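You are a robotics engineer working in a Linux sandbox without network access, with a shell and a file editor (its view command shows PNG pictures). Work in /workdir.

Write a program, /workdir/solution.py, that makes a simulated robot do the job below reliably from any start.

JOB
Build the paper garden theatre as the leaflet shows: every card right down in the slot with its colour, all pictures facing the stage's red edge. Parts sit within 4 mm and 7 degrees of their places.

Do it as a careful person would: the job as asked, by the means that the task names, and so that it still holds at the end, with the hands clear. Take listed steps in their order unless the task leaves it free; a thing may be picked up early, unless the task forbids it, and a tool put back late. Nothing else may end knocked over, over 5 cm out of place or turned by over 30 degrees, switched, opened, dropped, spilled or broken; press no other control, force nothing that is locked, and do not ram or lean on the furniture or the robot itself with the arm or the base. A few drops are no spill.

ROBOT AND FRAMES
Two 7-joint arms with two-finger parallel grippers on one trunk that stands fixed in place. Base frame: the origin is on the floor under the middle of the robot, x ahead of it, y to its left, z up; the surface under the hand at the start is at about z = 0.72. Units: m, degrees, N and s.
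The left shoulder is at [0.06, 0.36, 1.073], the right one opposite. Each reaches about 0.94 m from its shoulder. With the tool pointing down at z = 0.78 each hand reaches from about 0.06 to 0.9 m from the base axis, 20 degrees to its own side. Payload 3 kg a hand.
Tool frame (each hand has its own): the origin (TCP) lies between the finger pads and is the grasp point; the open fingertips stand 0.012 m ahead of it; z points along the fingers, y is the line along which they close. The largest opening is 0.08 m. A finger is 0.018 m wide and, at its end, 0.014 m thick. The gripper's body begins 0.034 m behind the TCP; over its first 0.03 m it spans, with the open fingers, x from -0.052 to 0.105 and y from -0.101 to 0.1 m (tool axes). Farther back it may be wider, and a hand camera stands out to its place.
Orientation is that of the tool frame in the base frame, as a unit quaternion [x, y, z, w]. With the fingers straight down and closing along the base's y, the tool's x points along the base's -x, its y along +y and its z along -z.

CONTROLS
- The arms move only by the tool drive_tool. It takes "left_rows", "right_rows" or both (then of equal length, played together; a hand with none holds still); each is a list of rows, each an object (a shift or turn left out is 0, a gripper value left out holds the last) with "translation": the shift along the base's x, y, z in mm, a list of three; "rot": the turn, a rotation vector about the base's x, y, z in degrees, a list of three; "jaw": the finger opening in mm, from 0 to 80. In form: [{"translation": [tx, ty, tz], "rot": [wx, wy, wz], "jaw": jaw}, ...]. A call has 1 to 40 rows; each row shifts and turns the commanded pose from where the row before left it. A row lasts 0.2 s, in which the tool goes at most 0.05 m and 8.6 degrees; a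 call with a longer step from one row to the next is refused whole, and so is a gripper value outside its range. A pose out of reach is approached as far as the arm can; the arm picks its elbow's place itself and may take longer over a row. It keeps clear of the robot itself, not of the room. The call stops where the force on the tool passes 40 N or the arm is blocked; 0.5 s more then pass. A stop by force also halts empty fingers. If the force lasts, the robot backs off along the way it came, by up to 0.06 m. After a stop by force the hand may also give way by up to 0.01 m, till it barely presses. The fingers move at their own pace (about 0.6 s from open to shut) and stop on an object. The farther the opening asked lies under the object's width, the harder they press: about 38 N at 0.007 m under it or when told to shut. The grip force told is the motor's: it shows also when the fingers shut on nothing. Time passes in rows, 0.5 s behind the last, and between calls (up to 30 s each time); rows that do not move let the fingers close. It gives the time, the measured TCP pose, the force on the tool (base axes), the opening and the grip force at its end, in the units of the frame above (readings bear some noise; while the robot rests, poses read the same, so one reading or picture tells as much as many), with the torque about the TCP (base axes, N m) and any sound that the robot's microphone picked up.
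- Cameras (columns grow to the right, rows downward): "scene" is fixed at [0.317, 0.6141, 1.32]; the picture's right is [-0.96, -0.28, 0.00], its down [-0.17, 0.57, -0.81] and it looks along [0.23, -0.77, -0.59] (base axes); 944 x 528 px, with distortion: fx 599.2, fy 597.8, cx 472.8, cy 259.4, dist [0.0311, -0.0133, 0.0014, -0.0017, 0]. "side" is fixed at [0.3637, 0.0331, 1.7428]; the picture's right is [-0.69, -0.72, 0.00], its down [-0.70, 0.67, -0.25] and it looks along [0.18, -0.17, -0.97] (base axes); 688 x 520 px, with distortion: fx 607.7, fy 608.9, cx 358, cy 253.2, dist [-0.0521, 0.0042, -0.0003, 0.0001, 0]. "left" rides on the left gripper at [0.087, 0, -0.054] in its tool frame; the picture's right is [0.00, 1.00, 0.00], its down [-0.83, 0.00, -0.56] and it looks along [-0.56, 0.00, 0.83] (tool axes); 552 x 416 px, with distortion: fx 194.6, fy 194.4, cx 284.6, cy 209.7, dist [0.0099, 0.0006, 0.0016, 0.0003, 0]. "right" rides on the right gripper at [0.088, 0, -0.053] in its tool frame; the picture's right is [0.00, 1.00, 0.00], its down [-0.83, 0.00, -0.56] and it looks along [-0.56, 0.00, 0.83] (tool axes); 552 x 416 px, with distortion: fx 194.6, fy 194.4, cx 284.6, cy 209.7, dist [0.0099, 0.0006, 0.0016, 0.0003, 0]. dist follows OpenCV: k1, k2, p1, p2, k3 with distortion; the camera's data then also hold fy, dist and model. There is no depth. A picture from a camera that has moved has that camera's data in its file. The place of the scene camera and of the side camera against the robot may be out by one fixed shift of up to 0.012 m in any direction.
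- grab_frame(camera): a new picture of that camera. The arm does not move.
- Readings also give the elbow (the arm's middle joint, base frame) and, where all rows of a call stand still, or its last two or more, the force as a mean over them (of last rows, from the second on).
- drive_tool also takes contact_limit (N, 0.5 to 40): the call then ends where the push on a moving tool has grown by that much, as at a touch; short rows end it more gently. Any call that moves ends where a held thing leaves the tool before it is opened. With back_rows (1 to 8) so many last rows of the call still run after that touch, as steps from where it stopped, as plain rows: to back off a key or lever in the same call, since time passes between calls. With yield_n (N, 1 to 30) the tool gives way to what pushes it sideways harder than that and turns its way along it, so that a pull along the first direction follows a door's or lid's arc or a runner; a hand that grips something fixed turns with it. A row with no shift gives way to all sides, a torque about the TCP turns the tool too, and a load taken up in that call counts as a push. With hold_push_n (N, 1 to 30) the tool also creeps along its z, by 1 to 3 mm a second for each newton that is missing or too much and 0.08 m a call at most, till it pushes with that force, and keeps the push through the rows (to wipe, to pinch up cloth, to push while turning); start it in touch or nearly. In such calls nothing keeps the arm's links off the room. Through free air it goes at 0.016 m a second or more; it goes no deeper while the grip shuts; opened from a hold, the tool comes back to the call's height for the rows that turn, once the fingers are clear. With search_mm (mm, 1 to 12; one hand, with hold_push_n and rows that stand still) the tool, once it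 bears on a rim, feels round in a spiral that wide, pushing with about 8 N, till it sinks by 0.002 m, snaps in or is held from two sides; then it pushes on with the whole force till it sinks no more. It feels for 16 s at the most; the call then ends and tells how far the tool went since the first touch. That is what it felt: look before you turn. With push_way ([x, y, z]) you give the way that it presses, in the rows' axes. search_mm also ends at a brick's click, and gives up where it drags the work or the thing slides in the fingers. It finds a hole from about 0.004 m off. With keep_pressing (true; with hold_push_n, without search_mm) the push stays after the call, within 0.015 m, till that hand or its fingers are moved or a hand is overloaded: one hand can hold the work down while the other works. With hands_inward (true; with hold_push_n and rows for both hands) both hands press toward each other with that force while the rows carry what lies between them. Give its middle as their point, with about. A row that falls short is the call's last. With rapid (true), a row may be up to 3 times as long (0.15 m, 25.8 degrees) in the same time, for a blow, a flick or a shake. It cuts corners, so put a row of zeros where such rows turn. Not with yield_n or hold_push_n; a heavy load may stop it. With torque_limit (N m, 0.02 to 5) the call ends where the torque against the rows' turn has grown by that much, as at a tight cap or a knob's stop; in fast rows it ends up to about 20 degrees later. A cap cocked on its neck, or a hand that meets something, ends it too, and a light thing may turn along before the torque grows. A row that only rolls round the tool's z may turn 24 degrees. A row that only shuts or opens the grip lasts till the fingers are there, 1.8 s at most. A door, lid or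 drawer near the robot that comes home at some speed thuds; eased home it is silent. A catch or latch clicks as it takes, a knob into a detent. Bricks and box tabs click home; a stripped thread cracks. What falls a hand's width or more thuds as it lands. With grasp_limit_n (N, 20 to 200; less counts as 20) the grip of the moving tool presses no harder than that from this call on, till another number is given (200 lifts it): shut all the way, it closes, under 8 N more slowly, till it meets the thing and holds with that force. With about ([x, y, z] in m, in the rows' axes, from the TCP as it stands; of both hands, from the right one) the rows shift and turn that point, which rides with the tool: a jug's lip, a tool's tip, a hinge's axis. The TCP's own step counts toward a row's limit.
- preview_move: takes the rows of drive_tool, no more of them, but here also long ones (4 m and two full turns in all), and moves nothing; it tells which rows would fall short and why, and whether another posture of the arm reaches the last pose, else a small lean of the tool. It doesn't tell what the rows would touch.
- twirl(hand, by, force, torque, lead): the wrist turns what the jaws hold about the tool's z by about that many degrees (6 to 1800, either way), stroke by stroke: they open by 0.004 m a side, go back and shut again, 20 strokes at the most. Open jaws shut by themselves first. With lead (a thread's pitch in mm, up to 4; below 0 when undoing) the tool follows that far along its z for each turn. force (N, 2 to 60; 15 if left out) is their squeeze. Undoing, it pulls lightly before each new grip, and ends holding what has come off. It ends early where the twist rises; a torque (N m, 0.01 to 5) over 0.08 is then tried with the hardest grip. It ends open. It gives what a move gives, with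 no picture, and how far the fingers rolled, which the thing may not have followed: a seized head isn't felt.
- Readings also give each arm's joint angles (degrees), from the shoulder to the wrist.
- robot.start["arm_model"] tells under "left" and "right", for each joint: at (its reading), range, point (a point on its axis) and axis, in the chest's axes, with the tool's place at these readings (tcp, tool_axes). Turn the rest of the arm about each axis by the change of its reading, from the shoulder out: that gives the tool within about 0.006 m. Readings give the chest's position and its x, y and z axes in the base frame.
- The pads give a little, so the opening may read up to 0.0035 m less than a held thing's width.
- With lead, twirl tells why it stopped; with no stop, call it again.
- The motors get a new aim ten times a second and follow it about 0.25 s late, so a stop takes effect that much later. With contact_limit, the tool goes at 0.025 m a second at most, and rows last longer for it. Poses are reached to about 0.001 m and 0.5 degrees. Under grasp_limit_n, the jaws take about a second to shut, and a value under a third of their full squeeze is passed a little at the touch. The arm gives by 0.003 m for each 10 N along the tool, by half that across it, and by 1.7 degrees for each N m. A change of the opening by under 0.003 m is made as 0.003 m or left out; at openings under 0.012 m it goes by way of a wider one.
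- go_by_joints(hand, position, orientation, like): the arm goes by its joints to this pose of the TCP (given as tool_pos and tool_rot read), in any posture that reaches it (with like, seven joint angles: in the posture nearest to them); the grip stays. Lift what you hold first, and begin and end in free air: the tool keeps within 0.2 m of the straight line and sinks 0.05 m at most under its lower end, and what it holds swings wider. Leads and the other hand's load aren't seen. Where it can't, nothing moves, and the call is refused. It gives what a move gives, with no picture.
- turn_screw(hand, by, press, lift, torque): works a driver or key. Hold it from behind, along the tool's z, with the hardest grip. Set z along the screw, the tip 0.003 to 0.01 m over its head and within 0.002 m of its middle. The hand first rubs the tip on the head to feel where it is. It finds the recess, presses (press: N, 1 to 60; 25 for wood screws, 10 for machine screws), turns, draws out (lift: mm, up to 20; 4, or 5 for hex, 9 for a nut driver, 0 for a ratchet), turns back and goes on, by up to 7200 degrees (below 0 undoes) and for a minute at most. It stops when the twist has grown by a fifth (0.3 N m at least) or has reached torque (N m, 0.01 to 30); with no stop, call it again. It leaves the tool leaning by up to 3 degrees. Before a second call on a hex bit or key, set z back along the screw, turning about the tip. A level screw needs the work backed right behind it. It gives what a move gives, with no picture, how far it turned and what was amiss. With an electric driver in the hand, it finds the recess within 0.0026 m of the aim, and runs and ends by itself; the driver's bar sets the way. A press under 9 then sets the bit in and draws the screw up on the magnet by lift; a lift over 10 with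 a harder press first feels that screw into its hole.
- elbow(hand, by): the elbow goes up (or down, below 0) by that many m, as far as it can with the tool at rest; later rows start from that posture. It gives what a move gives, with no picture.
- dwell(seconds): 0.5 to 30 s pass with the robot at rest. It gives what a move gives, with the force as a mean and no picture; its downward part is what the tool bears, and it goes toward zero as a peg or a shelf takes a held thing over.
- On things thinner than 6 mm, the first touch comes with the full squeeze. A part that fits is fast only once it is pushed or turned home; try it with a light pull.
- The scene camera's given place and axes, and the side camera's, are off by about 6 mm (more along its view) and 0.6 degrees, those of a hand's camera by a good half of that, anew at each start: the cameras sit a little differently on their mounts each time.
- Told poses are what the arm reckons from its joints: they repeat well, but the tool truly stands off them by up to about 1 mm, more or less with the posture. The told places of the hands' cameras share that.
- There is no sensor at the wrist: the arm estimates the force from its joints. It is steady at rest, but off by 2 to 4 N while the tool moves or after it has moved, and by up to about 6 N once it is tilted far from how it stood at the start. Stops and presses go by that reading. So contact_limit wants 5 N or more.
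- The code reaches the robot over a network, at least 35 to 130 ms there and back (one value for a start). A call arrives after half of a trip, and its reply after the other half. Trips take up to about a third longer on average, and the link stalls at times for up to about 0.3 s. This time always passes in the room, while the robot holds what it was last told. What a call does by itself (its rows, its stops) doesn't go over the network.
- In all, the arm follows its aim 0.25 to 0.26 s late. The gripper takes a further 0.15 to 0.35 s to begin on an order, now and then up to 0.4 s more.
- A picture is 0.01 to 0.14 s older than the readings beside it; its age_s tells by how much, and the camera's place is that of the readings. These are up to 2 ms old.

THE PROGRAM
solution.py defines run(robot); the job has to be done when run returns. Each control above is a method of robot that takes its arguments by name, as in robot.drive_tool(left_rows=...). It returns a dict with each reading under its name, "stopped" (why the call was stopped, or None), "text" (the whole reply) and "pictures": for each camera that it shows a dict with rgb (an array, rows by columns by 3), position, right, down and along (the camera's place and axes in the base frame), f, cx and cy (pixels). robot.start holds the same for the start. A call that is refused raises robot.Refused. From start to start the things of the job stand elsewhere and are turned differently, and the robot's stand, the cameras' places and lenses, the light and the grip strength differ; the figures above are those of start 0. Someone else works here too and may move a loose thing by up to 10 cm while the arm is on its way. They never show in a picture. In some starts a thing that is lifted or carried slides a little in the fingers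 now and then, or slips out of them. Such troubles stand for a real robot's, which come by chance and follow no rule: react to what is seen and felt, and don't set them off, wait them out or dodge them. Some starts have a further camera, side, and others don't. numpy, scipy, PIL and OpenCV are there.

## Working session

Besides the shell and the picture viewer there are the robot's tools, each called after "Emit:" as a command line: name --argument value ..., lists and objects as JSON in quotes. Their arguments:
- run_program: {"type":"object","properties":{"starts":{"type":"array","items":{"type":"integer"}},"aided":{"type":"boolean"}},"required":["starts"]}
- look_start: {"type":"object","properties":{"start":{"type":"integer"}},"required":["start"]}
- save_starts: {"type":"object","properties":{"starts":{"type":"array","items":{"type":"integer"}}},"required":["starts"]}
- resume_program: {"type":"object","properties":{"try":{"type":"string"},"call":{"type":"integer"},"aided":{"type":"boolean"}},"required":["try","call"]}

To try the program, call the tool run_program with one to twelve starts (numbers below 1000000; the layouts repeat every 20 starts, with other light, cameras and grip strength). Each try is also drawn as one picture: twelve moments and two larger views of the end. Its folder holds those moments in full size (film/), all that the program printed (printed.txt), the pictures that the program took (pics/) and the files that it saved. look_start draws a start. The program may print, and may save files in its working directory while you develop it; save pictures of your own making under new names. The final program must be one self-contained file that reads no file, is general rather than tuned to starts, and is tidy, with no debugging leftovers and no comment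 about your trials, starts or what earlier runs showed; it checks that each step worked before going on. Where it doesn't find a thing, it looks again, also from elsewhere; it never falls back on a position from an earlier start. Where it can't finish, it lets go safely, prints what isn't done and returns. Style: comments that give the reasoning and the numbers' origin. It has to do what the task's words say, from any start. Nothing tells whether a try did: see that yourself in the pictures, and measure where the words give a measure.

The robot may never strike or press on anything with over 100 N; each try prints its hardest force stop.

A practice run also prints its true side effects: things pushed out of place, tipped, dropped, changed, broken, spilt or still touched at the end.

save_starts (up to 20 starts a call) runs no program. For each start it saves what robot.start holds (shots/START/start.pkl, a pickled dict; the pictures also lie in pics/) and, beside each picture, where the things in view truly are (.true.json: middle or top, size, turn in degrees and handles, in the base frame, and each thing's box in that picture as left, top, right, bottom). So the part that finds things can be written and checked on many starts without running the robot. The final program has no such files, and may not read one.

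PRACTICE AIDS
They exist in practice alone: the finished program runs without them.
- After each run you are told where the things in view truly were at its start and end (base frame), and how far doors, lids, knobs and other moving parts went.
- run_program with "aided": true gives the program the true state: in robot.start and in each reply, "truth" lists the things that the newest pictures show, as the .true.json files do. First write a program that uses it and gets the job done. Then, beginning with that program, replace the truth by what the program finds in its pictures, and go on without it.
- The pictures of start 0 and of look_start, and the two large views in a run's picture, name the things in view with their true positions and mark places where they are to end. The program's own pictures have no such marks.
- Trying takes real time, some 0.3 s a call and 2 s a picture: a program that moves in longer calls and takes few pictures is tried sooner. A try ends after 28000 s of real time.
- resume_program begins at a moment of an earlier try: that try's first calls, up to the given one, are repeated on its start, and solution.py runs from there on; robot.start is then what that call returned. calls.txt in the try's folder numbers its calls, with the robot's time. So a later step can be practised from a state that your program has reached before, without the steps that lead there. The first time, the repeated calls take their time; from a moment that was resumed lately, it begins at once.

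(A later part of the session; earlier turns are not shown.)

```bash
cd /workdir && cat src/g_crew.py
```

```text
# ---------------------------------------------------------------------------
# Moving about and looking
# ---------------------------------------------------------------------------

MARGIN = 12.0   # air round a hand and its load on the way
SAG = 12.0      # more of it under the load, which may hang lower than it was taken
STANDOFF = 55.0   # from here the fingers come straight in
# Seen from near by, a part has a merit of 0.6 to 1.2 and clutter less; from afar they overlap.
LIKELY, SURE, PLAIN = 0.35, 0.5, 0.7


def cheapest(costs, extra, count=1):
    """The cheapest options and their totals. The slow extra cost is worked out only
    for as many as may still win by a clear step."""
    order = np.argsort(costs)[:np.isfinite(costs).sum()]
    totals = np.full(len(costs), np.inf)
    for batch in np.split(order, 60 * np.arange(1, 60) ** 2):
        if not len(batch) or (totals < costs[batch[0]] + 0.25).sum() >= count:
            break
        totals[batch] = costs[batch] + extra(batch)
    best = np.argsort(totals)[:min(count, np.isfinite(totals).sum())]
    return best, totals[best]


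class Crew:
    """Both hands in the room: they get about in it and measure what is there."""

    def __init__(self, robot):
        self.room = Room()
        self.hands = [Hand(robot, name) for name in ("right", "left")]
        self.hands[0].other, self.hands[1].other = self.hands[::-1]

    def holder_of(self, part):
        return next((hand for hand in self.hands if hand.part is part), None)

    def obstacles(self, hand):
        if self.room.stage.pose is None:
            return hand.other.solids()
        things = self.room.kit(hand.part) + self.room.furniture + hand.other.solids()
        for part in self.room.parts:
            if part.pose is None and part.last is not None:
                # A fallen part may stand anywhere near, so keep above its height there.
                zone = Block(-150, 150, -150, 150, -STAGE_HEIGHT, part.shape.span - TAB)
                x, y, _ = place(part.last, part.shape.middle)
                things.append(Thing("doubt", zone, shift(x, y, self.room.stage.pose[2, 3])))
        # One that hasn't been seen yet may stand anywhere on the board.
        unseen = [part.shape.high[1] for part in self.room.parts if part.pose is None and part.last is None]
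        if unseen:
            things.append(Thing("doubt", Block(*BOARD_X, *BOARD_Y, 0, max(unseen)),
                                self.room.stage.pose @ shift(z=-STAGE_HEIGHT)))
        return things

    def air(self, hand, tools, things=None, sag=SAG):
        """The room round a hand and its load at each of these poses."""
        movers = gripper(tools, hand.jaw)
        if hand.part:
            movers += [Thing("load", hand.part.shape, shift(z=-z) @ tools @ inverse(hand.grip)) for z in {0, sag}]
        return gaps(movers, self.obstacles(hand) if things is None else things, MARGIN)

    def way(self, hand, goal):
        """Legs to a pose: straight if that is free, else up, across and down, and if need
        be by way of the open space over the board's front."""
        def free(path, need, things=None):
            return (hand.usage(path).max() < limit and hand.arm_gap(path).min() >= min(apart - 5, 0)
                    and self.air(hand, path, things).min() >= need)

        def across(first, last):
            return [path for path in itertools.islice((p for p in glides(first, last) if free(p, MARGIN)), 1)]

        start = hand.tool
        limit, apart = max(1.12, hand.usage(start).max() + 0.05), hand.arm_gap(np.array([start, goal])).min()
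        snug = min(self.air(hand, goal[None])[0], 3.0) - 0.5
        rises, falls, tried = [start[None]], [goal[None]], None
        for level in min(start[2, 3], goal[2, 3]) + np.arange(0, 400, 10):
            rise = next(glides(start, shift(z=level - start[2, 3]) @ start))
            fall = next(glides(shift(z=level - goal[2, 3]) @ goal, goal))
            # Straight up is the way out of anywhere, unless the other hand is there.
            if level > start[2, 3] and free(rise, 2.0, hand.other.solids()):
                rises.append(rise)
            if level > goal[2, 3] and free(fall, snug):
                falls.append(fall)
            if tried != len(rises) + len(falls):
                tried, middle = len(rises) + len(falls), across(rises[-1][-1], falls[-1][0])
                if middle:
                    return [rises[-1], *middle, falls[-1]]
        spots = place(self.room.stage.pose if self.room.stage.pose is not None else hand.rest,
                      grid([-130, -230], hand.side * np.array([0, 150, 300]), [180, 260]))
        for spot, like in itertools.product(spots, (start, goal)):
            via = pose(spot, like[:3, :3])
            there = next(([rise, *path] for rise in rises[::-4] for path in [across(rise[-1], via)] if path), None)
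            onward = there and next(([*path, fall] for fall in falls[::-4] for path in [across(via, fall[0])] if path), None)
            if onward:
                return there + onward
        raise NoWay(f"the {hand.name} hand has no free way")

    def glide(self, hand, path, **options):
        """Follow a path through the air, and back off if something is met."""
        before = hand.force
        stopped = hand.follow(path, 25.0 if hand.part else 40.0, **options)
        # The board slides at 15 N, long before the robot would stop by itself.
        if stopped or norm(hand.force - before) > 11:
            passed = np.argmin(distance_between(path, hand.tool) + angle_between(path, hand.tool))
            hand.move(path[max(passed - 5, 0)], pace=12.0)
            raise Trouble(f"the {hand.name} hand met something on its way")

    def draw_back(self, hand):
        """Get out of a tight spot, as beside the other hand, by a short straight move."""
        def room(path):
            return np.minimum(self.air(hand, path), MARGIN + hand.arm_gap(path) / 4)

        paths = [np.linspace(hand.tool, pose(70 * way) @ hand.tool, 20) for way in unit(grid(*[[0, -1, 1]] * 3))]
        now, limit = room(hand.tool[None])[0], max(1.12, hand.usage(hand.tool).max() + 0.05)
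        gains = [room(path).mean() if room(path).min() > now - 1 and hand.usage(path).max() < limit else -np.inf
                 for path in paths]
        if max(gains) > now + 0.5:
            self.glide(hand, paths[np.argmax(gains)])

    def go(self, hand, goal):
        """Go the free way to a pose; tells whether the arm got there."""
        try:
            paths = self.way(hand, goal)
        except NoWay:
            self.draw_back(hand)
            paths = self.way(hand, goal)
        legs = []
        for path in paths:
            # After each eighth of a turn the elbow is seen to.
            cuts = np.linspace(0, len(path) - 1, 2 + int(angle_between(path[1:], path[:-1]).sum() / 50)).astype(int)
            legs += [path[a:b + 1] for a, b in zip(cuts, cuts[1:]) if b > a]
        for path in legs:
            for _ in range(3):
                if distance_between(hand.tool, path[-1]) < 2.5 and angle_between(hand.tool, path[-1]) < 1:
                    break
                # Rows count from the commanded pose, so the start's small error goes along.
                self.glide(hand, path, still=2 * (path is legs[-1]))
                hand.tuck_elbow()
                path = next(glides(hand.tool, path[-1]))
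            else:
                return False
        return True

    def unwind(self, hand):
        """Bring the arm back to an easy posture, from as high up as that needs."""
        for _ in range(4):
            path = hand.unwinding()
            if self.air(hand, path).min() >= MARGIN:
                for first in range(0, len(path) - 1, 20):
                    self.glide(hand, path[first:first + 21])
                return True
            rise = next(glides(hand.tool, shift(z=35) @ hand.tool))
            if self.air(hand, rise, hand.other.solids()).min() < 2:
                break
            self.glide(hand, rise)
        return False

    def travel(self, hand, goal):
        arrived = self.go(hand, goal)
        if hand.is_wound_up() and self.unwind(hand):
            arrived = self.go(hand, goal)
        if not arrived:
            raise NoWay(f"the {hand.name} hand doesn't get there")

    def park(self, hand):
        self.travel(hand, hand.rest)

    def meeting(self, part, hand, grip, other_grip):
        """Where a hand can hold a part out to the other one with ease, low over the free
        front of the board, each pointing toward the other; with what that costs."""
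        right, left = (grip, other_grip)[::-hand.side]
        across = unit(right[:3, 2] - left[:3, 2])
        down = unit(right[:3, 2] + left[:3, 2] + 0.01 * np.cross(across, right[:3, 1] + 0.1 * right[:3, 0]))
        frame = pose((right[:3, 3] + left[:3, 3]) / 2, np.c_[np.cross(down, across), across, -down])
        y, z, yaw, roll, pitch = grid([0, -50, 50], [130, 170, 210, 250], [0, -25, 25], [0, -20, 20],
                                      np.arange(0, 360, 20)).T
        spots = place(self.room.stage.pose, np.c_[0 * y - 125, y, z])
        spots[:, 0] = np.maximum(spots[:, 0], 470)   # nearer, the arms are in each other's way
        poses = pose(spots) @ turn(z=yaw) @ turn(x=roll) @ turn(y=pitch) @ inverse(frame)
        costs = z / 300 + sum(np.maximum(who.strain(poses @ g), who.strain(poses @ g @ shift(z=-STANDOFF)))
                              for who, g in ((hand, grip), (hand.other, other_grip)))

        def cramped(i):
            movers = gripper(poses[i] @ grip, 80) + gripper(poses[i] @ other_grip, 80)
            air = gaps(movers + [Thing("load", part.shape, poses[i])],
                       self.room.kit(part) + self.room.furniture, MARGIN + SAG)
            return np.where(air < MARGIN + SAG, np.inf, 0)

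        best, total = cheapest(costs, cramped)
        return (poses[best[0]], total[0]) if len(best) else (None, np.inf)

    def view_from(self, hand, tool):
        self.travel(hand, tool)
        return hand.view()

    def screen(self, views, target, *more):
        """Mark in the views what other things hide of the target."""
        return [view.cover(view.fixed + self.room.kit(target) + list(more)) for view in views]

    def views_of(self, hand, points, front, like, distance, count, target=None, earlier=()):
        """Views that show most of a flat patch, each from another side than the earlier
        ones, with the hand turned as nearly 'like' a given pose as may be."""
        bearing, slope = np.radians(grid(np.arange(0, 360, 20), np.arange(-45, 76, 15)).T)
        ways = np.c_[np.cos(slope) * np.cos(bearing), np.cos(slope) * np.sin(bearing), np.sin(slope)]
        ways, far = np.tile(ways, (3, 1)), np.repeat([1.0, 1.3, 1.7], len(ways))
        eyes = points.mean(0) + ways * (distance * far)[:, None]
        clear = open_lines(eyes, points, self.room.kit(target) + self.room.furniture + hand.other.solids())
        turns = np.r_[like[None], pointing(*grid(np.arange(0, 360, 30), [-20, 0, 20, 40]).T)][:, :3, :3]
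        tools = pose(eyes[:, None] - turns @ hand.eye[:3, 3], turns)
        # The picture ends 54 degrees to the sides and 47 up; the fingers begin 19 degrees down.
        x, y, z = np.moveaxis(place(inverse(tools @ hand.eye), points), -1, 0)
        shown = (clear[:, None] & (np.abs(x) < 1.15 * z) & (y > -0.85 * z) & (y < 0.22 * z)).mean(-1)
        eye, kind = np.nonzero((shown > 0.2) & (hand.arm_gap(tools) > 0))
        tools, facing = tools[eye, kind], ways[eye] @ front
        worth = shown[eye, kind] ** 2 * (0.2 + np.maximum(facing, -0.8 * facing)) / far[eye]
        costs = hand.strain(tools) / 5 + angle_between(tools, like) / 150 - np.log(worth)
        for view in earlier:
            costs += 2 * (arccos(ways[eye] @ unit(view.pose[:3, 3] - points.mean(0))) < 30)
        # The robot holds back well before its hands touch.
        crowded = lambda i: (np.where(self.air(hand, tools[i]) < MARGIN, np.inf, 2)
                             - gaps(gripper(tools[i], hand.jaw)[2:], hand.other.solids()[2:], 80) / 40)
        views = []
        for _ in range(count + 4):
            best, _ = cheapest(costs, crowded)
            if len(views) == count or not len(best):
                break
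            try:
                views.append(self.view_from(hand, tools[best[0]]))
                costs[arccos(ways[eye] @ ways[eye[best[0]]]) < 40] = np.inf
            except NoWay:
                costs[distance_between(tools, tools[best[0]]) + angle_between(tools, tools[best[0]]) < 120] = np.inf
        if not views:
            raise NoWay(f"the {hand.name} hand finds no place to look from")
        return views

    def look(self, hand, part, where, like):
        """Two close views of a part that is taken to be at 'where'."""
        points = place(where, at_level(part.shape.edges["coarse"][0]))
        return self.views_of(hand, points, where[:3, 2], like, 85 + part.shape.span / 2, 2, part)

    def measure(self, part, views, guess):
        """The part's pose near a guess, or None where the views don't show it.

        Slots and holders are square to the stage and only let a card lean, and most fallen
        cards lie level. Where the views allow such a pose, it is more exact than a free one.
        """
        shape, views = part.shape, self.screen(views, part)
        fits, bonuses = [], []
        for start in (guess, climb(shape, [guess] * 4 + [upended(shape, guess)], views, 4.0)[0][0]):
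            free = fit(shape, start, views, (5, 5, 5, 5, 5, 5))[0]
            fits.append(free)
            bonuses.append(0.0)
            near = start if start is guess else free
            own = inverse(self.room.stage.pose) @ near
            upward = np.eye(3)[np.abs(own[2, :3]).argmax()]
            level = np.degrees(np.cross(upward * np.sign(upward @ own[2, :3]), own[2, :3]))
            square = (Rotation.from_matrix(own[:3, :3]).inv() * Rotation.create_group("O")).as_rotvec(degrees=True)
            square = square[norm(square).argmin()]
            for change, turns, bonus in ((square, 0 * upward, 0.08), (square, np.eye(3)[0], 0.05), (level, upward, 0.04)):
                if norm(change) < 6:
                    neat = jiggled(shape, near, np.r_[0, 0, 0, change])
                    neat = climb(shape, [neat] * 2, views, np.r_[2, 2, 2, 2 * turns], (3, 2, 1, 0), 40)[0][0]
                    fits.append(fit(shape, neat, views, np.r_[5, 5, 5, 0.02 + 5 * turns], (3, 3, 3))[0])
                    bonuses.append(bonus)
        where = fits[np.argmax(merit(shape, np.array(fits), views, 1) + bonuses)]
        # Most outlines are the same from behind.
        if face_vote(shape, where, views) < -0.2:
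            where = where @ turn(y=180)
        return where if merit(shape, where[None], views, 1)[0] > SURE else None

    def register(self, views, reach=36):
        """Measure the stage anew: the board is loose, and each posture has its own error. Its
        rows repeat every 30 mm, so the search goes at least that far. Tells whether it showed."""
        stage, views = self.room.stage, self.screen(views, self.room.stage)
        x, y, yaw = grid(*[np.arange(-reach, reach + 1, 4)] * 2, np.arange(-reach // 12, reach // 12 + 1) * 3).T
        hopes = shortlist(stage.shape, [stage.pose @ shift(x, y) @ turn(z=yaw)], views, 4, 5, 15)
        hope = climb(stage.shape, hopes, views, np.array([3, 3, 0, 0, 0, 1.5]), (4, 3, 2, 1), 40)[0][0]
        near, far = (5, 4, 3, 3), (10, 8, 6, 5, 4, 3, 3)
        fits = np.array([fit(stage.shape, guess, views, (3, 3, 0.5, 0.02, 0.02, 1), reaches)[0]
                         for guess, reaches in ((stage.pose, near), (stage.pose, far), (hope, near))])
        # Chance gives up to 0.25, so it takes more to believe in a move.
        margins = rate(stage.shape, fits, views)[0] - (0.25, 0.25, 0.33)
        if margins.max() > 0:
            self.room.set_stage(fits[margins.argmax()])
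        return margins.max() > 0

    def check_stage(self, hand):
        """Look from high up whether the board has been moved."""
        points = place(self.room.stage.pose, at_level(self.room.stage.shape.spots, 60))
        self.register(self.views_of(hand, points, UP, hand.tool, 220, 2, self.room.stage), 120)

    def find_stage(self):
        """Search the table from high above all that stands on it."""
        shape, hand, views = self.room.stage.shape, self.hands[0], []
        places = shift(*grid(np.arange(380, 900, 6), np.arange(-450, 300, 6), [720 + BOARD + STAGE_HEIGHT]).T)
        for pair in (((560, -280), (560, -20)), ((660, -150), (460, -150)), ((600, 100), (600, -400))):
            for spot in pair:
                view = self.view_from(hand, shift(*spot, 1060) @ pointing(0, -15))
                views.append(view.cover(view.fixed))
            hopes = shortlist(shape, (places @ spin for spin in turn(z=np.arange(0, 360, 6))), views[-2:], 4, 12, 15)
            hopes, merits = climb(shape, hopes, views, np.array([4, 4, 2, 0, 0, 3]))
            if merits[0] > 0.5:
                self.room.set_stage(hopes[0])
                return
        raise Trouble("the stage is not to be seen")

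    def circle_stage(self, hand):
        """Views of the stage with the hand spun and leant, all above the tallest card."""
        spot = place(self.room.stage.pose, (-10, 0, TALLEST + 31))
        outward = unit((spot - hand.shoulder) * (1, 1, 0))
        yaw = np.degrees(np.arctan2(outward[1], outward[0]))
        while dot(spot - hand.shoulder, outward) > 770:   # 40 mm short of full stretch
            spot -= 5 * outward
        tools = [pose(spot - back * outward + up * UP) @ pointing(yaw + spin, pitch)
                 for spin, pitch, back, up in ((-90, 0, 0, 0), (-45, 0, 50, 70), (0, 0, 0, 0), (0, 22, 50, 0),
                                               (0, -25, 70, 20), (45, 0, 50, 70), (90, 0, 0, 0))]
        return [self.view_from(hand, tool) for tool in tools if np.isfinite(hand.strain(tool))]

    def calibrate(self, hand, views):
        """Find the camera's true mount, and its colour cast from the stage's green."""
        stage = self.room.stage
        hand.mount, where = hand_eye(stage.shape, stage.pose, self.screen(views, stage), views[0].told_mount)
        self.room.set_stage(where)
        spots, greens = at_level(stage.shape.spots), []
        for view in views:
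            pixels, shows = view.project(place(inverse(view.pose) @ where, spots)[None])
            greens.append(view.chroma.at(pixels)[shows])
        hand.white = np.median(np.vstack(greens), 0) - chroma(LAWN)

    def sweep(self, hand, height, spin):
        """Views over this hand's half of the board, from wherever the hand has room."""
        views = []
        for x, y in ((-260, 170), (-160, 170), (-60, 170), (-60, 320), (-160, 320), (-260, 320)):
            axes = (self.room.stage.pose @ pointing(-spin * hand.side, 10))[:3, :3]
            eye = place(self.room.stage.pose, (x + spin, (y + spin) * hand.side, height))
            tool = pose(eye - axes @ hand.eye[:3, 3], axes)
            if np.isfinite(hand.strain(tool)) and self.air(hand, tool[None])[0] >= MARGIN:
                views.append(self.view_from(hand, tool))
        return views

    def find_standing(self, group, views):
        """Find parts of one kind that stand on the board. The clearest is taken first, so
        that what it hides is known when the next is looked for. Returns the doubtful ones."""
        x, y, yaw = grid(np.arange(*BOARD_X, 5), np.arange(*BOARD_Y, 5), [0, 90]).T
        places = self.room.stage.pose @ shift(x, y, -STAGE_HEIGHT) @ turn(z=yaw) @ UPRIGHT
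        hopes = {part: places for part in group if part.pose is None}
        # Wherever a card stands, a holder hides its foot.
        holders = Thing("holders", Block(*BOARD_X, *BOARD_Y, 0, HOLDER + 2),
                        self.room.stage.pose @ shift(z=-STAGE_HEIGHT))
        while hopes:
            views, finds = self.screen(views, None, holders), {}
            for part, poses in hopes.items():
                feet = place(poses, (0, HOLDER / 2, 0))
                poses = poses[np.min([thing.shape.gap(place(inverse(thing.pose), feet))
                                      for thing in self.room.kit()], 0) > 15]
                merits = merit(part.shape, poses, views, 4)
                hopes[part] = poses[np.argsort(-merits)[:2000]]
                finds[part] = climb(part.shape, best_apart(part.shape, poses, merits, 8, 15), views,
                                    np.array([3, 0.5, 3, 0, 2, 0]), (4, 3, 2, 1, 0, 0), 30)
            part = max(finds, key=lambda part: finds[part][1][0])
            if finds[part][1][0] < LIKELY:
                break
            part.pose = finds[part][0][0]
            del hopes[part]
        # Cards of one kind look much alike, so deal the places out again, all at once.
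        found = [part for part in group if part.pose is not None]
        table = np.zeros((len(found), len(found)))
        for row, tenant in zip(table, found):
            self.screen(views, tenant, holders)
            row[:] = [merit(part.shape, tenant.pose[None], views, 1)[0] for part in found]
        deal = linear_sum_assignment(-table)[1]
        for where, index in zip([part.pose for part in found], deal):
            found[index].pose = where
        return [found[index] for row, index in zip(table, deal) if row[index] < PLAIN]

    def confirm(self, parts):
        """Take a close look at parts that may not be where they seem to be."""
        guesses, views = {part: part.pose for part in parts}, []
        for part in parts:
            part.pose = None
        for part, guess in guesses.items():
            hand = self.nearest_hand(guess[:3, 3])
            with contextlib.suppress(NoWay):
                close = self.look(hand, part, guess, hand.tool)
                part.pose, views = self.measure(part, close, guess), views + close
        return views

    def nearest_hand(self, point):
        """The hand to look at a place with, the other one being out of its way."""
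        hand = min(self.hands, key=lambda hand: norm(hand.shoulder - point))
        self.park(hand.other)
        return hand

    def survey(self):
        """Find the stage, calibrate both cameras and find the parts."""
        for hand in self.hands[::-1]:
            self.park(hand)
        self.find_stage()
        circles = {}
        for hand in self.hands:
            circles[hand] = self.circle_stage(hand)
            self.calibrate(hand, circles[hand])
            self.park(hand)
        # The big parts are found from high up; then it is safe to go low for the small ones.
        for kinds, height in ((("wide", "comb", "sign"), 217), (("figure",), 142)):
            views = []
            for spins in ((0, 45), (-30, 80)):
                if any(part.pose is None for part in self.room.of_kind(*kinds)):
                    for hand in self.hands:
                        self.park(hand.other)
                        views += [view for spin in spins for view in self.sweep(hand, height, spin)]
                    views += self.confirm([part for kind in kinds
                                           for part in self.find_standing(self.room.of_kind(kind), views)])
        for part in self.room.parts:
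            if part.pose is not None:
                self.room.add_holder(part)
        for hand in self.hands[::-1]:
            self.calibrate(hand, circles[hand])
            hand.set_jaw(opening(CARD))
        for part in self.room.parts:
            if part.pose is None:
                self.hunt(part)

    def search_near(self, part, centre, rounds):
        """Look for a fallen part round a place; tells whether it was found."""
        room, shape, hand = self.room, part.shape, self.nearest_hand(centre)
        spots = centre[:2] + grid(*[np.linspace(-1, 1, 7) * (35 + shape.radius)] * 2)
        patch, views = at_level(spots, room.stage.pose[2, 3] + shape.radius / 2), []
        facing, best, found = room.pose_of(part.seat)[:3, 2], SURE, None

        def fresh(views, *more):
            return [view.without(room.kit(part), *more) for view in self.screen(views, part)]

        for _ in range(rounds):
            # From above for a card that lies, and from before and behind for one that stands.
            for front in (UP, facing + UP / 4, -facing + UP / 4):
                views += self.views_of(hand, patch, front, hand.tool, 130 + shape.span / 2, 2, earlier=views)
            # The leaflet's pictures would lead the search astray, and among so many poses
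            # some would win by lying where little can be told.
            poses, merits = room.spot_fallen(part, centre, fresh(views, [room.leaflet], 0.6))
            for guess in best_apart(shape, poses[merits > LIKELY], merits[merits > LIKELY], 4, shape.span / 3):
                close = self.look(hand, part, guess, hand.tool)
                where = self.measure(part, fresh(views + close), guess)
                # Only views that had no part in the choice can bear it out. If they don't,
                # they keep the next round from making the same choice.
                proof = 0 if where is None else merit(shape, where[None], fresh(close), 1)[0]
                if proof > best:
                    best, found = proof, where
                if best > PLAIN:
                    part.pose = found
                    return True
                views += close
        part.pose = found
        return found is not None

    def hunt(self, part):
        """Look for a lost part where it was last and where it slipped, then all over the board."""
        traces = [place(where, part.shape.middle) for where in (part.last, part.slipped) if where is not None]
        traces = traces[:1] + [trace for trace in traces[1:] if norm(trace - traces[0]) > 40]
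        tiles = place(self.room.stage.pose, grid([-130, 30], np.arange(-320, 321, 160), [0]))
        tiles = sorted(tiles, key=lambda tile: norm(tile - traces[-1]) if traces else 0)
        for centre, rounds in [(trace, 2) for trace in traces] + [(tile, 1) for tile in tiles]:
            with contextlib.suppress(NoWay):
                if self.search_near(part, centre, rounds):
                    return
        raise NoWay(f"the {part.name} is not to be found")
```

```bash
cd /workdir && cat src/i_job.py
```

```text
# ---------------------------------------------------------------------------
# The job
# ---------------------------------------------------------------------------

TRIES = 12    # setbacks that one part may have
RUN_UP = 40   # a push begins so far before the card: the fingers are 29 mm thick at their root

Push = namedtuple("Push", "cost hand card tool way stroke")


class Builder(Crew):

    def __init__(self, robot):
        super().__init__(robot)
        self.grips = {}
        self.tasks = []      # parts with their slots; each waits for those after it
        self.wedged = set()  # parts that were in the way and couldn't be moved
        self.attempt = None  # the hand and its pose for the grip or the setting at hand

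    def route(self, part, slot):
        """A route that leaves all else alone, or else one that has other cards moved first."""
        if part not in self.grips:
            self.grips[part] = face_grips(part.shape)
        grips = self.grips[part]
        if abs(part.pose[2, 2]) > 0.4 and not self.holder_of(part):
            ground = Relief(self.room.ground(), part.pose[:3, 3])
            grips = joined(grips, edge_grips(part.shape, part.pose, ground), scoop_grips(part.shape, part.pose, grips))
        busy = self.wedged | {task[0] for task in self.tasks}
        for loose in ([], [other for other in self.room.parts if other.pose is not None and other not in busy]):
            route = Route(self, part, slot, grips, loose)
            if route.holds:
                return route
        raise NoGrip(f"there is no way to get the {part.name} from where it is into its slot")

    def clearing(self, route):
        """The task that takes one card out of a route's way: into an empty holder, which
        keeps to the leaflet's order, or failing that into its own slot in the stage."""
        room, part = self.room, route.blockers[-1]
        if room.is_home(part) and part.kind != "figure":
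            # What rests on it comes off first.
            part = [other for other in [part] + room.of_kind("comb", "sign") if room.is_home(other)][-1]
        slots = [other.holder for other in room.of_kind(part.kind) if other.holder]
        slots.sort(key=lambda slot: distance_between(slot.pose, (part.holder or part.seat).pose))
        for slot in slots + [part.seat] * (part.kind in ("figure", "wide")):
            there = Thing("card", part.shape, shift(z=[0, LIFT, 2 * LIFT]) @ room.pose_of(slot))
            if gaps([there], route.needed + [other for other in room.parts if other.pose is not None]).min() > 6:
                return part, slot
        self.wedged.add(route.blockers[-1])
        raise Trouble(f"there is no place for the {part.name} out of the way")

    def pushes(self, hand, part):
        """A hand's best way, if it has one, to push a card level in its own plane, so far that
        its end sticks out by more than a finger's width."""
        shape, things = part.shape, self.room.kit(part) + self.room.furniture
        frames = turn(z=np.degrees(np.arctan2(-part.pose[0, 2], part.pose[1, 2])) + np.array([0, 180]))
        strokes, gains = np.zeros((2, 2))
        for side, frame in enumerate(frames):
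            # It may rub along what it leans on, and should end as far from that as can be.
            moved = pose(np.outer(np.arange(25 + shape.span / 10), frame[:3, 0]) + 1.5 * UP) @ part.pose
            free = np.cumprod(gaps([Thing("card", shape, moved)], things) > -3).sum()
            apart = np.min([card.shape.gap(place(inverse(card.pose) @ moved[free - 1], shape.skin))
                            for card in things if isinstance(card, Part)], 0)
            strokes[side], gains[side] = free - 5, np.minimum(apart, 25).mean() / 2 if free > 20 else -np.inf
        points, _, _, walls = (values[::2] for values in shape.edges["fine"])
        rim, facing = place(part.pose, at_level(points)), walls @ part.pose[:3, :2].T @ frames[:, :3, 0].T
        point, side = np.nonzero(facing < -0.5)
        index, aside, roll, lean, spin = grid(np.arange(len(point)), [0, -4, 4, -7, 7], [0, -20, 20], [0, 30],
                                              np.arange(0, 360, 90)).T
        rim, side = rim[point[index]], side[index]
        # The shut fingers meet the rim with their last 4 mm.
        tools = (pose(rim) @ frames[side] @ shift(y=aside) @ turn(x=roll) @ turn(y=-lean) @ pointing(spin)
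                 @ shift(z=4 - FINGERTIP))
        ways, strokes = frames[side, :3, 0], strokes[side]
        # Pushed in line with its middle, a card slides and doesn't turn.
        levers = norm(np.cross(rim - place(part.pose, shape.middle), ways))
        costs = hand.strain(tools) + levers / 20 + np.abs(aside) / 10 - gains[side]

        def cramped(i):
            before = shift(z=[[0], [20], [50]]) @ pose(-RUN_UP * ways[i]) @ tools[i]
            along = pose(np.linspace(-20, strokes[i] - 10, 4)[..., None] * ways[i]) @ tools[i]
            air = np.r_[gaps(gripper(before.reshape(-1, 4, 4), 0), things + [part], 5.5),
                        gaps(gripper(along.reshape(-1, 4, 4), 0), things, 5.5)]
            return crowding(air.reshape(-1, len(i)).min(0))

        return [Push(cost, hand, part, tools[i], ways[i], strokes[i]) for i, cost in zip(*cheapest(costs, cramped))]

    def nudge(self, part):
        """Where one card leans on another so closely that no finger gets between them, push
        the loose one aside."""
        hand = self.nearest_hand(part.pose[:3, 3])
        self.update(part, self.look(hand, part, part.pose, hand.tool))
        cards = [card for card in self.room.parts if card.pose is not None
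                 and (card in self.wedged or gaps([Thing("card", card.shape, card.pose[None])], [part])[0] < 10)]
        pushes = [push for card in cards for hand in self.hands for push in self.pushes(hand, card)]
        if not pushes:
            raise NoWay(f"there is no room to push the {part.name}")
        _, hand, card, tool, way, stroke = min(pushes, key=lambda push: push.cost)
        path = pose(np.outer(np.arange(-RUN_UP, 1), way)) @ tool
        touch = path[np.argmax(gaps(gripper(path, 0), [card]) < 0.5)]
        self.park(hand.other)
        hand.set_jaw(0)
        self.travel(hand, path[0])
        # More than the joints' friction reads as the hand turns back, less than moves the board.
        hand.feel(pose(stroke * way) @ touch, limit=12.0)
        hand.move(path[0], pace=12.0)
        hand.move(shift(z=50) @ path[0], pace=12.0)
        hand.set_jaw(opening(CARD))
        hopes = pose(np.outer(np.arange(stroke + 5), way)) @ card.pose
        views = self.look(hand, card, hopes[-5], hand.tool)
        card.pose = hopes[merit(card.shape, hopes, self.screen(views, card), 3).argmax()]
        self.wedged.clear()
        self.update(card, views)

    def update(self, part, views):
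        """Measure a part again; if it isn't where it was, it counts as lost."""
        part.last, part.pose = part.pose, self.measure(part, views, part.pose)
        if part.pose is None:
            raise Trouble(f"the {part.name} is not where it was")

    def update_held(self, hand, views):
        """Measure a part in one hand from the other's views. Held by its faces it can only
        have slid and turned in the pads' plane; held by its edges it may also have tilted."""
        part, spread = hand.part, (12, 0, 12, 0, 40, 0) if hand.width == CARD else (4, 1, 3, 20, 30, 8)
        hopes = hand.tool @ step(np.random.default_rng(2).normal(0, spread, (20000, 6))) @ inverse(hand.grip)
        views = self.screen(views, part)
        hopes = np.r_[part.pose[None], shortlist(part.shape, [hopes], views, 4, 6, 6)]
        where = self.measure(part, views, climb(part.shape, hopes, views, 2.0, (3, 2, 1, 0))[0][0])
        if where is None:
            raise Trouble(f"the {part.name} doesn't show in the {hand.name} hand")
        part.pose, hand.grip = where, inverse(where) @ hand.tool

    def show(self, hand):
        """Hold a card up to the other hand, to see how it sits in the fingers."""
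        self.park(hand.other)
        part, grip = hand.part, hand.grip
        # The other hand gets to where it could point at either face.
        lookers = [pose(np.r_[grip[:2, 3] / 2 + part.shape.middle[:2] / 2, 0], (face @ turn(z=spin))[:3, :3]) @ shift(z=-100)
                   for face in FACES for spin in range(0, 360, 90)]
        (where, _), looker = min(((self.meeting(part, hand, grip, looker), looker) for looker in lookers),
                                 key=lambda way: way[0][1] + 0.3 * way[1][2, 2])
        if where is not None:
            self.travel(hand, where @ grip)
        self.update_held(hand, self.look(hand.other, part, part.pose, part.pose @ looker))
        # Across the pads the fingers know better than the other arm's camera.
        hand.grip = grip @ step(six_of(inverse(grip) @ hand.grip) * (1, 0, 1, 0, 1, 0))
        self.park(hand.other)

    def take(self, part, hold, views):
        """Grip a part where it rests, or where the other hand holds it, and get it clear."""
        hand, giver = hold.hand, hold.hand.other
        self.attempt = hand, part.pose @ hold.reach
        self.travel(hand, part.pose @ hold.reach @ shift(z=-STANDOFF))
        # One more view from right before the grip makes up for changes since the others.
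        views = views + [hand.view()]
        if giver.part:
            self.update_held(giver, views)
        else:
            self.update(part, views)
        goal = part.pose @ hold.reach
        if angle_between(goal, hand.tool) > 10 or distance_between(goal @ shift(z=-STANDOFF), hand.tool) > 15:
            raise Trouble(f"the {part.name} is not quite where it was")
        hand.move(goal @ shift(z=-STANDOFF + 5), jaw=hold.jaw, still=2)
        idle = hand.force
        try:
            self.close_on(part, hold, goal)
        except Trouble:
            self.let_go(hand, hold.span, goal @ shift(z=-STANDOFF))
            raise
        # The pads square the card up to them; what is left is its shift and turn between them.
        hand.grip = hold.grip @ step(six_of(inverse(goal) @ hand.tool) * (1, 0, 1, 0, 1, 0))
        hand.width = hold.width
        if giver.part:
            giver.part, hand.part = None, part
            self.let_go(giver, giver.width, giver.tool @ shift(z=-STANDOFF - 20))
            self.park(giver)
        else:
            start, resting, hand.part = hand.tool, part.pose, part
            self.lift(hand, idle)
            if hold.span > hold.width:
                self.swing_in(hand, start, resting)
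            self.step_aside(hand)

    def close_on(self, part, hold, goal):
        """Come in from the standoff and shut the fingers."""
        hand = hold.hand
        touched = hand.feel(goal @ shift(z=-6))
        if not touched and hold.span > CARD:
            # Down to what the card lies on, then back by as much as the arm gave at the touch.
            if hand.feel(goal @ shift(z=3 * (hold.width > CARD)), limit=5.0, pace=1.0):
                hand.move(hand.tool @ shift(z=-1.5), still=2)
        elif touched or hand.feel(goal):
            raise Trouble(f"the fingers met something on their way to the {part.name}")
        hand.shut(hold.span)
        least, most = (width + side * (6 if width > CARD else 1.5) for width, side in ((hold.width, -1), (hold.span, 1)))
        if not least < hand.jaw < most:
            raise Trouble(f"the grip on the {part.name} is {hand.jaw:.1f} mm wide, not {hold.span:.1f}")

    def swing_in(self, hand, start, resting):
        """Raise a scooped card until it hangs free and lies flat on the pads, then grip firmly."""
        before, now = (place(where, hand.part.shape.skin)[:, 2].min() for where in (resting, hand.part.pose))
        hand.move(shift(z=max(before - now, 0) + 10) @ hand.tool, pace=4.0)
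        hand.set_jaw(0, grasp_limit_n=200)
        if hand.jaw > CARD + 1.5:
            self.sink(hand, start, (12, 0))
            self.let_go(hand, hand.jaw, hand.tool @ shift(z=-STANDOFF))
            raise Trouble("there is more than one card between the fingers")

    def lift(self, hand, idle):
        """Draw a part up. If it jams in its holder, the loose board comes along."""
        start = hand.tool
        hand.move(shift(z=LIFT + 2) @ start, pace=3.0)
        # The joints' friction reads 2 to 4 N against the last move, so end going down, as
        # for the idle reading. One end of the board weighs 7 N.
        hand.move(shift(z=LIFT) @ start, still=2)
        if hand.force[2] > idle[2] - 5:
            return
        # Set the board down again. A touch on the way shows that the part was free after all.
        if self.sink(hand, start, (12, 0)) > 5:
            hand.move(shift(z=LIFT) @ start, pace=3.0)
            return
        name = hand.part.name
        self.let_go(hand, hand.width, start @ shift(z=-STANDOFF))
        raise Trouble(f"the {name} sticks")

    def step_aside(self, hand):
        """A fallen card may reach under another one or through its window, so that it has
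        to be drawn out sideways before it goes up."""
        cards = [part for part in self.room.parts if part.pose is not None and part is not hand.part]
        reach, bearing = np.r_[[(0, 0)], grid([15, 35, 60], np.radians(np.arange(0, 360, 45)))].T
        goals = shift(reach * np.cos(bearing), reach * np.sin(bearing)) @ hand.tool

        def rubbing(which):
            paths = [np.r_[np.linspace(hand.tool, goal, 20), shift(z=np.arange(0, 120, 3)) @ goal] for goal in goals[which]]
            return np.array([np.maximum(2 - self.air(hand, path, cards, 0), 0).sum() for path in paths])

        if rubbing([0])[0] > 2:
            best, _ = cheapest(reach / 20 + 2 * hand.usage(goals).max(1) ** 2, rubbing)
            self.glide(hand, next(glides(hand.tool, goals[best[0]])))

    def let_go(self, hand, width, away):
        hand.part = None
        hand.drive([{"jaw": min(max(opening(width), hand.jaw + 8), 80)}, {}])
        hand.move(away, pace=12.0)
        if hand.jaw > opening(CARD) + 3:
            hand.set_jaw(opening(CARD))

    def sink(self, hand, aim, heights):
        """Lower a part over its place, mending the sideways error at each height on the
        way. Tells how far above its place it ends."""
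        for height in heights:
            if hand.feel(shift(z=height) @ aim):
                break
        return hand.tool[2, 3] - aim[2, 3]

    def rub_in(self, hand, aim, axes, lowest):
        """Work a comb down onto wide cards that lean. Their tops may be 6 mm off, and the
        mouths of its notches catch 4.5 mm; once caught, they follow it back to the middle.
        They also have 1 mm of play along their slots."""
        for along, across in ((2.5, 0.7), (-2.5, -0.7), (4, -0.7), (-4, 0.7), (5.5, 0), (-5.5, 0), (1.5, 1), (-1.5, -1)):
            aside = pose(axes @ (along, 0, across)) @ aim
            # The arm gives 0.3 mm for each N; 5 N are enough to drag a card along.
            height = hand.tool[2, 3] - aim[2, 3] + 0.3 * (hand.force[2] - 5)
            hand.move(shift(z=height) @ aside, pace=1.5)
            if self.sink(hand, aside, (4.0,)) < 5.5:
                return self.sink(hand, aim, (3.5, lowest))
        return hand.tool[2, 3] - aim[2, 3]

    def seat(self, hand, slot, tip, searching):
        """Set the held part into a slot and let go of it."""
        part, entry = hand.part, slot.entry
        aim = lambda: self.room.pose_of(slot) @ tipped(tip) @ hand.grip
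        self.attempt = hand, aim()
        self.travel(hand, shift(z=entry + SAG + 14) @ aim())
        # Cards and fingers may hide the stage; on a second try it has just been checked.
        if slot is part.seat and not self.register([hand.view()]) and not searching:
            raise Trouble("the stage doesn't show where it was")
        # A tipped card would jam when it leans by more than the slot's play; it drops
        # the rest of the way. A tab is in after 4 mm, a notch only in its second half.
        lowest = max(1.0, entry - 1 / np.tan(np.radians(abs(tip) + 0.1)))
        inside = max(entry - 4 if entry <= TAB else 5.0, lowest + 1)
        axes = self.room.pose_of(slot)[:3, :3]
        # The slots take a card from 1 mm off across and 2 mm off along.
        offsets = [(0, 0), (0, 1.2), (0, -1.2), (2.5, 0), (-2.5, 0), (2.5, 1.2), (-2.5, -1.2)]
        for along, across in offsets if searching else offsets[:1]:
            goal = pose(axes @ (along, 0, across)) @ aim()
            height = self.sink(hand, goal, (entry + 9, entry + 5, entry + 2, entry - 3, lowest))
            if slot is part.seat and part.kind == "comb" and inside <= height < 14:
                height = self.rub_in(hand, goal, axes, lowest)
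            if height < inside:
                self.let_go(hand, CARD, shift(z=STANDOFF - 10) @ hand.tool)
                part.pose = self.room.pose_of(slot)
                return
            # If it has slid down in the fingers, it may stand at the slot's bottom after all.
            hand.move(shift(z=height + entry + 5) @ goal, pace=6.0)
            if height > entry + 3:
                break
        raise Trouble(f"the {part.name} doesn't go into its slot")

    def pick(self, part, slot):
        """Look at a resting part and take it. Returns the route; there is none if the part
        is in the slot already, and nothing is taken if others have to be moved first."""
        if part.pose is None:
            self.hunt(part)
        hand, route = None, self.route(part, slot)
        # What a look shows may call for another grip, or for the other hand and its own look.
        for _ in range(2):
            first = route.holds[0]
            if first.hand is not hand and not route.blockers:
                hand = first.hand
                self.park(hand.other)
                views = self.look(hand, part, part.pose, part.pose @ first.reach)
                self.update(part, views)
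                if self.room.sits_in(part, slot):
                    return None
                if distance_between(part.pose, part.last) > 2 or angle_between(part.pose, part.last) > 3:
                    route = self.route(part, slot)
        if not route.blockers:
            self.take(part, route.holds[0], views)
        return route

    def bring(self, part, slot):
        """Bring a part into a slot and see that it sits there, or return a task that has
        to come first."""
        # It isn't known just how a card sits in the fingers after a setback or a scoop.
        unsure = self.holder_of(part) is not None
        if not unsure:
            route = self.pick(part, slot)
            if route and route.blockers:
                return self.clearing(route)
            unsure = route and route.holds[0].span > route.holds[0].width
        if unsure:
            if self.holder_of(part).width == CARD:
                self.show(self.holder_of(part))
            route = self.route(part, slot)
        if route:
            for hold in route.holds[1:]:
                giver = hold.hand.other
                self.park(hold.hand)
                self.travel(giver, hold.meeting @ giver.grip)
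                views = self.look(hold.hand, part, part.pose, part.pose @ hold.grip)
                self.update_held(giver, views)
                self.take(part, hold, views)
            hand = route.holds[-1].hand
            self.seat(hand, slot, route.tip, unsure or slot is not part.seat)
            self.update(part, self.look(hand, part, part.pose, hand.tool))
            if not self.room.sits_in(part, slot):
                off, _, turned = self.room.misplacement(part, slot)
                raise Trouble(f"the {part.name} is {off:.1f} mm and {turned:.1f} degrees off")
        # The combs will set a leaning card upright, and others keep their distance anyway.
        part.pose = self.room.pose_of(slot)
        return None

    def recover(self):
        """After a setback: open empty fingers, and see where the board is."""
        for hand in self.hands:
            if not hand.part and hand.jaw < opening(CARD) - 3:
                hand.move(shift(z=LIFT) @ hand.tool, pace=12.0)
                hand.set_jaw(opening(CARD))
        free = [hand for hand in self.hands if not hand.part]
        self.check_stage(min(free, key=lambda hand: distance_between(hand.tool, self.room.stage.pose)))

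    def build(self):
        """Work through the parts that aren't home, until all are or one has had its tries."""
        setbacks = dict.fromkeys(self.room.parts, 0)
        while True:
            self.tasks = self.tasks or [(part, part.seat) for part in self.room.parts if not self.room.is_home(part)][:1]
            if not self.tasks or setbacks[self.tasks[-1][0]] >= TRIES:
                return
            (part, slot), self.attempt = self.tasks[-1], None
            try:
                first = self.bring(part, slot)
                setbacks[part] += bool(first) / 2
                self.tasks = self.tasks + [first] if first else self.tasks[:-1]
            except Trouble as trouble:
                print(f"{trouble}; looking again")
                setbacks[part] += 2 if isinstance(trouble, NoWay) else 1
                if self.attempt and part.pose is not None:
                    self.attempt[0].failures += [self.attempt[1]] * (2 if isinstance(trouble, NoWay) else 1)
                resting = part.pose is not None and not self.holder_of(part)
                if resting and isinstance(trouble, NoWay) and len(self.tasks) > 1:
                    self.wedged.add(self.tasks.pop()[0])
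                elif resting and isinstance(trouble, NoGrip):
                    with contextlib.suppress(Trouble):
                        self.nudge(part)
                with contextlib.suppress(Trouble):
                    self.recover()

    def set_down(self, hand):
        """Put a part that can't be seated back where it was taken, or gently onto the
        board's free front."""
        part = hand.part
        tools = [part.last @ hand.grip]
        for y, tool in itertools.product((0, -50, 50), (self.room.pose_of(part.seat) @ hand.grip, hand.tool)):
            spot = place(self.room.stage.pose, (-150, y, -STAGE_HEIGHT))
            card = place(tool @ inverse(hand.grip), part.shape.skin)
            tools.append(pose(spot - np.r_[card[:, :2].mean(0), card[:, 2].min()]) @ tool)
        for tool in tools:
            above = shift(z=LIFT + SAG) @ tool
            if np.isfinite(hand.strain(above)) and self.air(hand, above[None])[0] > 3:
                self.travel(hand, above)
                self.sink(hand, tool, (15, 8, -2))
                self.let_go(hand, hand.width, hand.tool @ shift(z=-STANDOFF))
                return

    def finish(self):
        """Leave both hands empty and clear of the work."""
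        for hand in sorted(self.hands, key=lambda hand: hand.part is not None):
            try:
                if hand.part:
                    self.set_down(hand)
                self.park(hand)
            except Trouble as trouble:
                print(trouble)


def run(robot):
    builder = Builder(robot)
    try:
        builder.survey()
        builder.build()
    except Trouble as trouble:
        print(trouble)
    builder.finish()
    left = [part.name for part in builder.room.parts if not builder.room.is_home(part)]
    print("Not done: " + ", ".join(left) if left else "The theatre is built.")
```

```bash
cd /workdir && cat dev/wrap.py; ls; ls tries 2>/dev/null | tail -5; ls runs 2>/dev/null | tail
```

```text
# ===== development wrapper =====
import pickle, time, traceback
np.set_printoptions(precision=1, suppress=True, linewidth=220)
LOG = open('log.txt', 'w'); JLOG = open('joints.txt', 'w'); T0 = time.time(); G = {'n': 0, 'truth': [], 'clock': 0, 'calls': 0, 'pics': 0}
def P(*a): print(f"[{G['calls']} {G['clock']:.0f}s {time.time()-T0:.0f}r]", *a, file=LOG, flush=True)
_print = print
def print(*a, **k):
    if k: return _print(*a, **k)
    P('PRINT', *a); _print(*a)
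class Spy:
    def __init__(s, r): s.r = r; s.start = r.start; s.Refused = r.Refused
    def __getattr__(s, n):
        def call(**k):
            if n == 'drive_tool': inject(s, k)
            r = getattr(s.r, n)(**k); G['calls'] += 1; G['clock'] = r.get('clock', G['clock'])
            if r.get('truth'): G['truth'] = r['truth']
            if r.get('stopped') or r.get('sound'):
                h = 'left' if 'left_rows' in k else 'right'
                P('STOP', h, (r['stopped'] or '')[:95], r.get('sound'), np.array(r[h+'_tool_pos'])*1000, r[h+'_wrist_force'], r[h+'_grip_width'])
            if n in ('drive_tool', 'elbow'):
                for h in ('left', 'right'):
                    if h+'_rows' in k or k.get('hand') == h: _print(G['calls'], n[0], h[0], *np.round(1000*np.array(r[h+'_tool_pos'])), *r[h+'_tool_rot'], *r[h+'_joint angles'], *r[h+'_wrist_force'], file=JLOG, flush=True)
            G['last'] = r; G.setdefault('joints', {}).update({h: r[h+'_joint angles'] for h in ('left', 'right') if h+'_joint angles' in r})
            return r
        return call
def inject(spy, k): pass
def truth_of(part, near):
    key = part.name.split()[-1].replace('sign', 'pedi')
    T = [t for t in G['truth'] if key in t['name']]
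    if not T: return ''
    t = min(T, key=lambda t: norm(1000*np.array(t['centre'])-near))
    return f"err {near-1000*np.array(t['centre'])} true yaw {t['yaw']} tilt {t['tilt']} z {t['foot_top_z']}"
def around(cls, name, after):
    f = getattr(cls, name)
    def g(self, *a, **k):
        out = f(self, *a, **k); after(self, out, *a, **k); return out
    setattr(cls, name, g)
def dump(self, tag, views, **more):
    G['n'] += 1
    pickle.dump(dict(views=[v.dev for v in views], poses=[v.pose for v in views], stage=self.room.stage.pose,
        parts={p.name: p.pose for p in self.room.parts}, homes={p.name: p.holder and tuple(p.holder) for p in self.room.parts}, holders=[(np.r_[f.shape.low, f.shape.high], f.pose) for f in self.room.fittings[1:]], truth=G['truth'], **more), open(f"m{G['n']:03d}_{tag}.pkl", 'wb'))
    return G['n']
def a_view(self, v):
    p = dict(G['last']['pictures'][self.name]); G['pics'] += 1
    cv2.imwrite(f"p{G['pics']:03d}.png", p.pop('rgb')[..., ::-1])
    v.dev = dict(n=G['pics'], cam=p, hand=self.name, tool=self.tool, jaw=self.jaw, white=self.white, other=(self.other.tool, self.other.jaw))
around(Hand, 'view', a_view)
def a_measure(self, out, part, views, guess):
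    w = guess if out is None else out
    e, c, vis = rate(part.shape, w[None], views); n = dump(self, 'measure', views, part=part.name, guess=guess, out=out)
    P('  measure', n, part.name, 'NONE' if out is None else six_of(inverse(guess) @ out), f'e{e[0]:.2f} c{c[0]:.2f} v{vis[0]:.2f}', [round(float(merit(part.shape, w[None], [v])[0]), 2) for v in views], truth_of(part, place(w, part.shape.middle)))
around(Crew, 'measure', a_measure)
_register = Crew.register
def a_register(self, views, reach=36):
    s = self.room.stage; before = s.pose; ok = False
    try: ok = _register(self, views, reach); return ok
    finally:
        n = dump(self, 'register', views)
        P('  register', n, ok, np.round(six_of(s.pose), 2).tolist(), np.round(six_of(inverse(before) @ s.pose), 1).tolist(), f'e{rate(s.shape, s.pose[None], views)[0][0]:.2f}')
Crew.register = a_register
_spot = Room.spot_fallen
def a_spot(self, part, centre, views):
    poses, merits = _spot(self, part, centre, views)
    class Me: room = self
    n = dump(Me, 'spot', views, part=part.name, centre=centre, last=part.last, guess=poses[0])
    P('  spot', n, part.name, np.round(merits[:5], 2).tolist(), truth_of(part, place(poses[0], part.shape.middle)))
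    return poses, merits
Room.spot_fallen = a_spot
around(Crew, 'find_stage', lambda self, out: P('stage', six_of(self.room.stage.pose)))
around(Crew, 'calibrate', lambda self, out, hand, views: P('calib', dump(self, 'calib', views), hand.name, len(views), np.round(six_of(inverse(views[0].told_mount) @ hand.mount), 2).tolist(), np.round(six_of(self.room.stage.pose), 2).tolist(), np.round(hand.white, 2).tolist()))
around(Crew, 'find_standing', lambda self, out, group, views: P('standing', dump(self, 'standing', views), len(views), [(p.name[:5], None if p.pose is None else (inverse(self.room.stage.pose) @ p.pose)[:2, 3].round().tolist()) for p in group]))
_route = Builder.route
def a_route(self, part, slot):
    t = time.process_time(); hand = self.holder_of(part)
    n = dump(self, 'route', [], part=part.name, slot=tuple(slot), held=hand and (hand.name, hand.grip, hand.width), tools=[h.tool for h in self.hands])
    try: r = _route(self, part, slot)
    except Trouble: P('noroute', n, part.name); raise
    P('route', part.name, ' > '.join(f"{h.hand.name}({h.grip[0,3]:.0f},{h.grip[1,3]:.0f}) z{h.grip[:3,2]} w{h.span:.0f} k{angle_between(h.grip, h.reach):.0f}" for h in r.holds), f'T{r.tip:.0f}', n, 'blockers', [b.name for b in r.blockers], f'{time.process_time()-t:.0f}cpu')
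    return r
Builder.route = a_route
around(Builder, 'take', lambda self, out, part, hold, views: P('  took', part.name, f'jaw {hold.hand.jaw:.1f}', six_of(inverse(hold.grip) @ hold.hand.grip), G['last'][hold.hand.name+'_joint angles'], truth_of(part, place(part.pose, part.shape.middle))))
_lift = Builder.lift
def a_lift(self, hand, idle):
    try: _lift(self, hand, idle)
    finally: P('  lift', idle, hand.force)
Builder.lift = a_lift
around(Builder, 'sink', lambda self, out, hand, aim, heights: P('  sink', f'{out:.1f}', (hand.tool-aim)[:2, 3], G['last'][hand.name+'_wrist_force'], truth_of(hand.part, place(hand.part.pose, hand.part.shape.middle))))
around(Builder, 'bring', lambda self, out, part, slot: P('CLEAR' if out else 'HOME' if slot is part.seat else 'PARKED', part.name, out and out[0].name))
_order = Hand.order
def a_order(self, control, **k):
    before = self.elbow
    out = _order(self, control, **k)
    if 'by' in k: P('  elbow', self.name, before, self.elbow, G['last'][self.name+'_joint angles'])
    return out
Hand.order = a_order
around(Crew, 'unwind', lambda self, out, hand: P('UNWIND', hand.name, out, hand.joints))
_travel = Crew.travel
def a_travel(self, hand, goal):
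    start = hand.tool
    try: _travel(self, hand, goal)
    except Trouble as t:
        if 'slipped' not in str(t):
            P('  TRAVEL', t, six_of(start), six_of(goal), six_of(hand.tool), G['joints'].get(hand.name), hand.force, (G['last'].get('text') or '')[:300].replace('\n', ' '))
            dump(self, 'travel', [], hand=hand.name, start=start, goal=goal, tools=[h.tool for h in self.hands], jaws=[h.jaw for h in self.hands], held=hand.part and hand.part.name, grip=hand.grip, lasts={p.name: p.last for p in self.room.parts})
        raise
Crew.travel = a_travel
_run = run
def run(robot):
    try: _run(Spy(robot))
    except Exception:
        P(traceback.format_exc()); _print(traceback.format_exc()[-600:])
    import resource; P('END', resource.getrusage(0).ru_maxrss // 1024, 'MB', round(time.process_time()), 'cpu')
__pycache__
dev
pics
runs
shots
solution.py
src
start0
v
026_start169
026_start177
027_start180
027_start181
027_start187
027_start195
028_start201
028_start203
028_start207
028_start215
```

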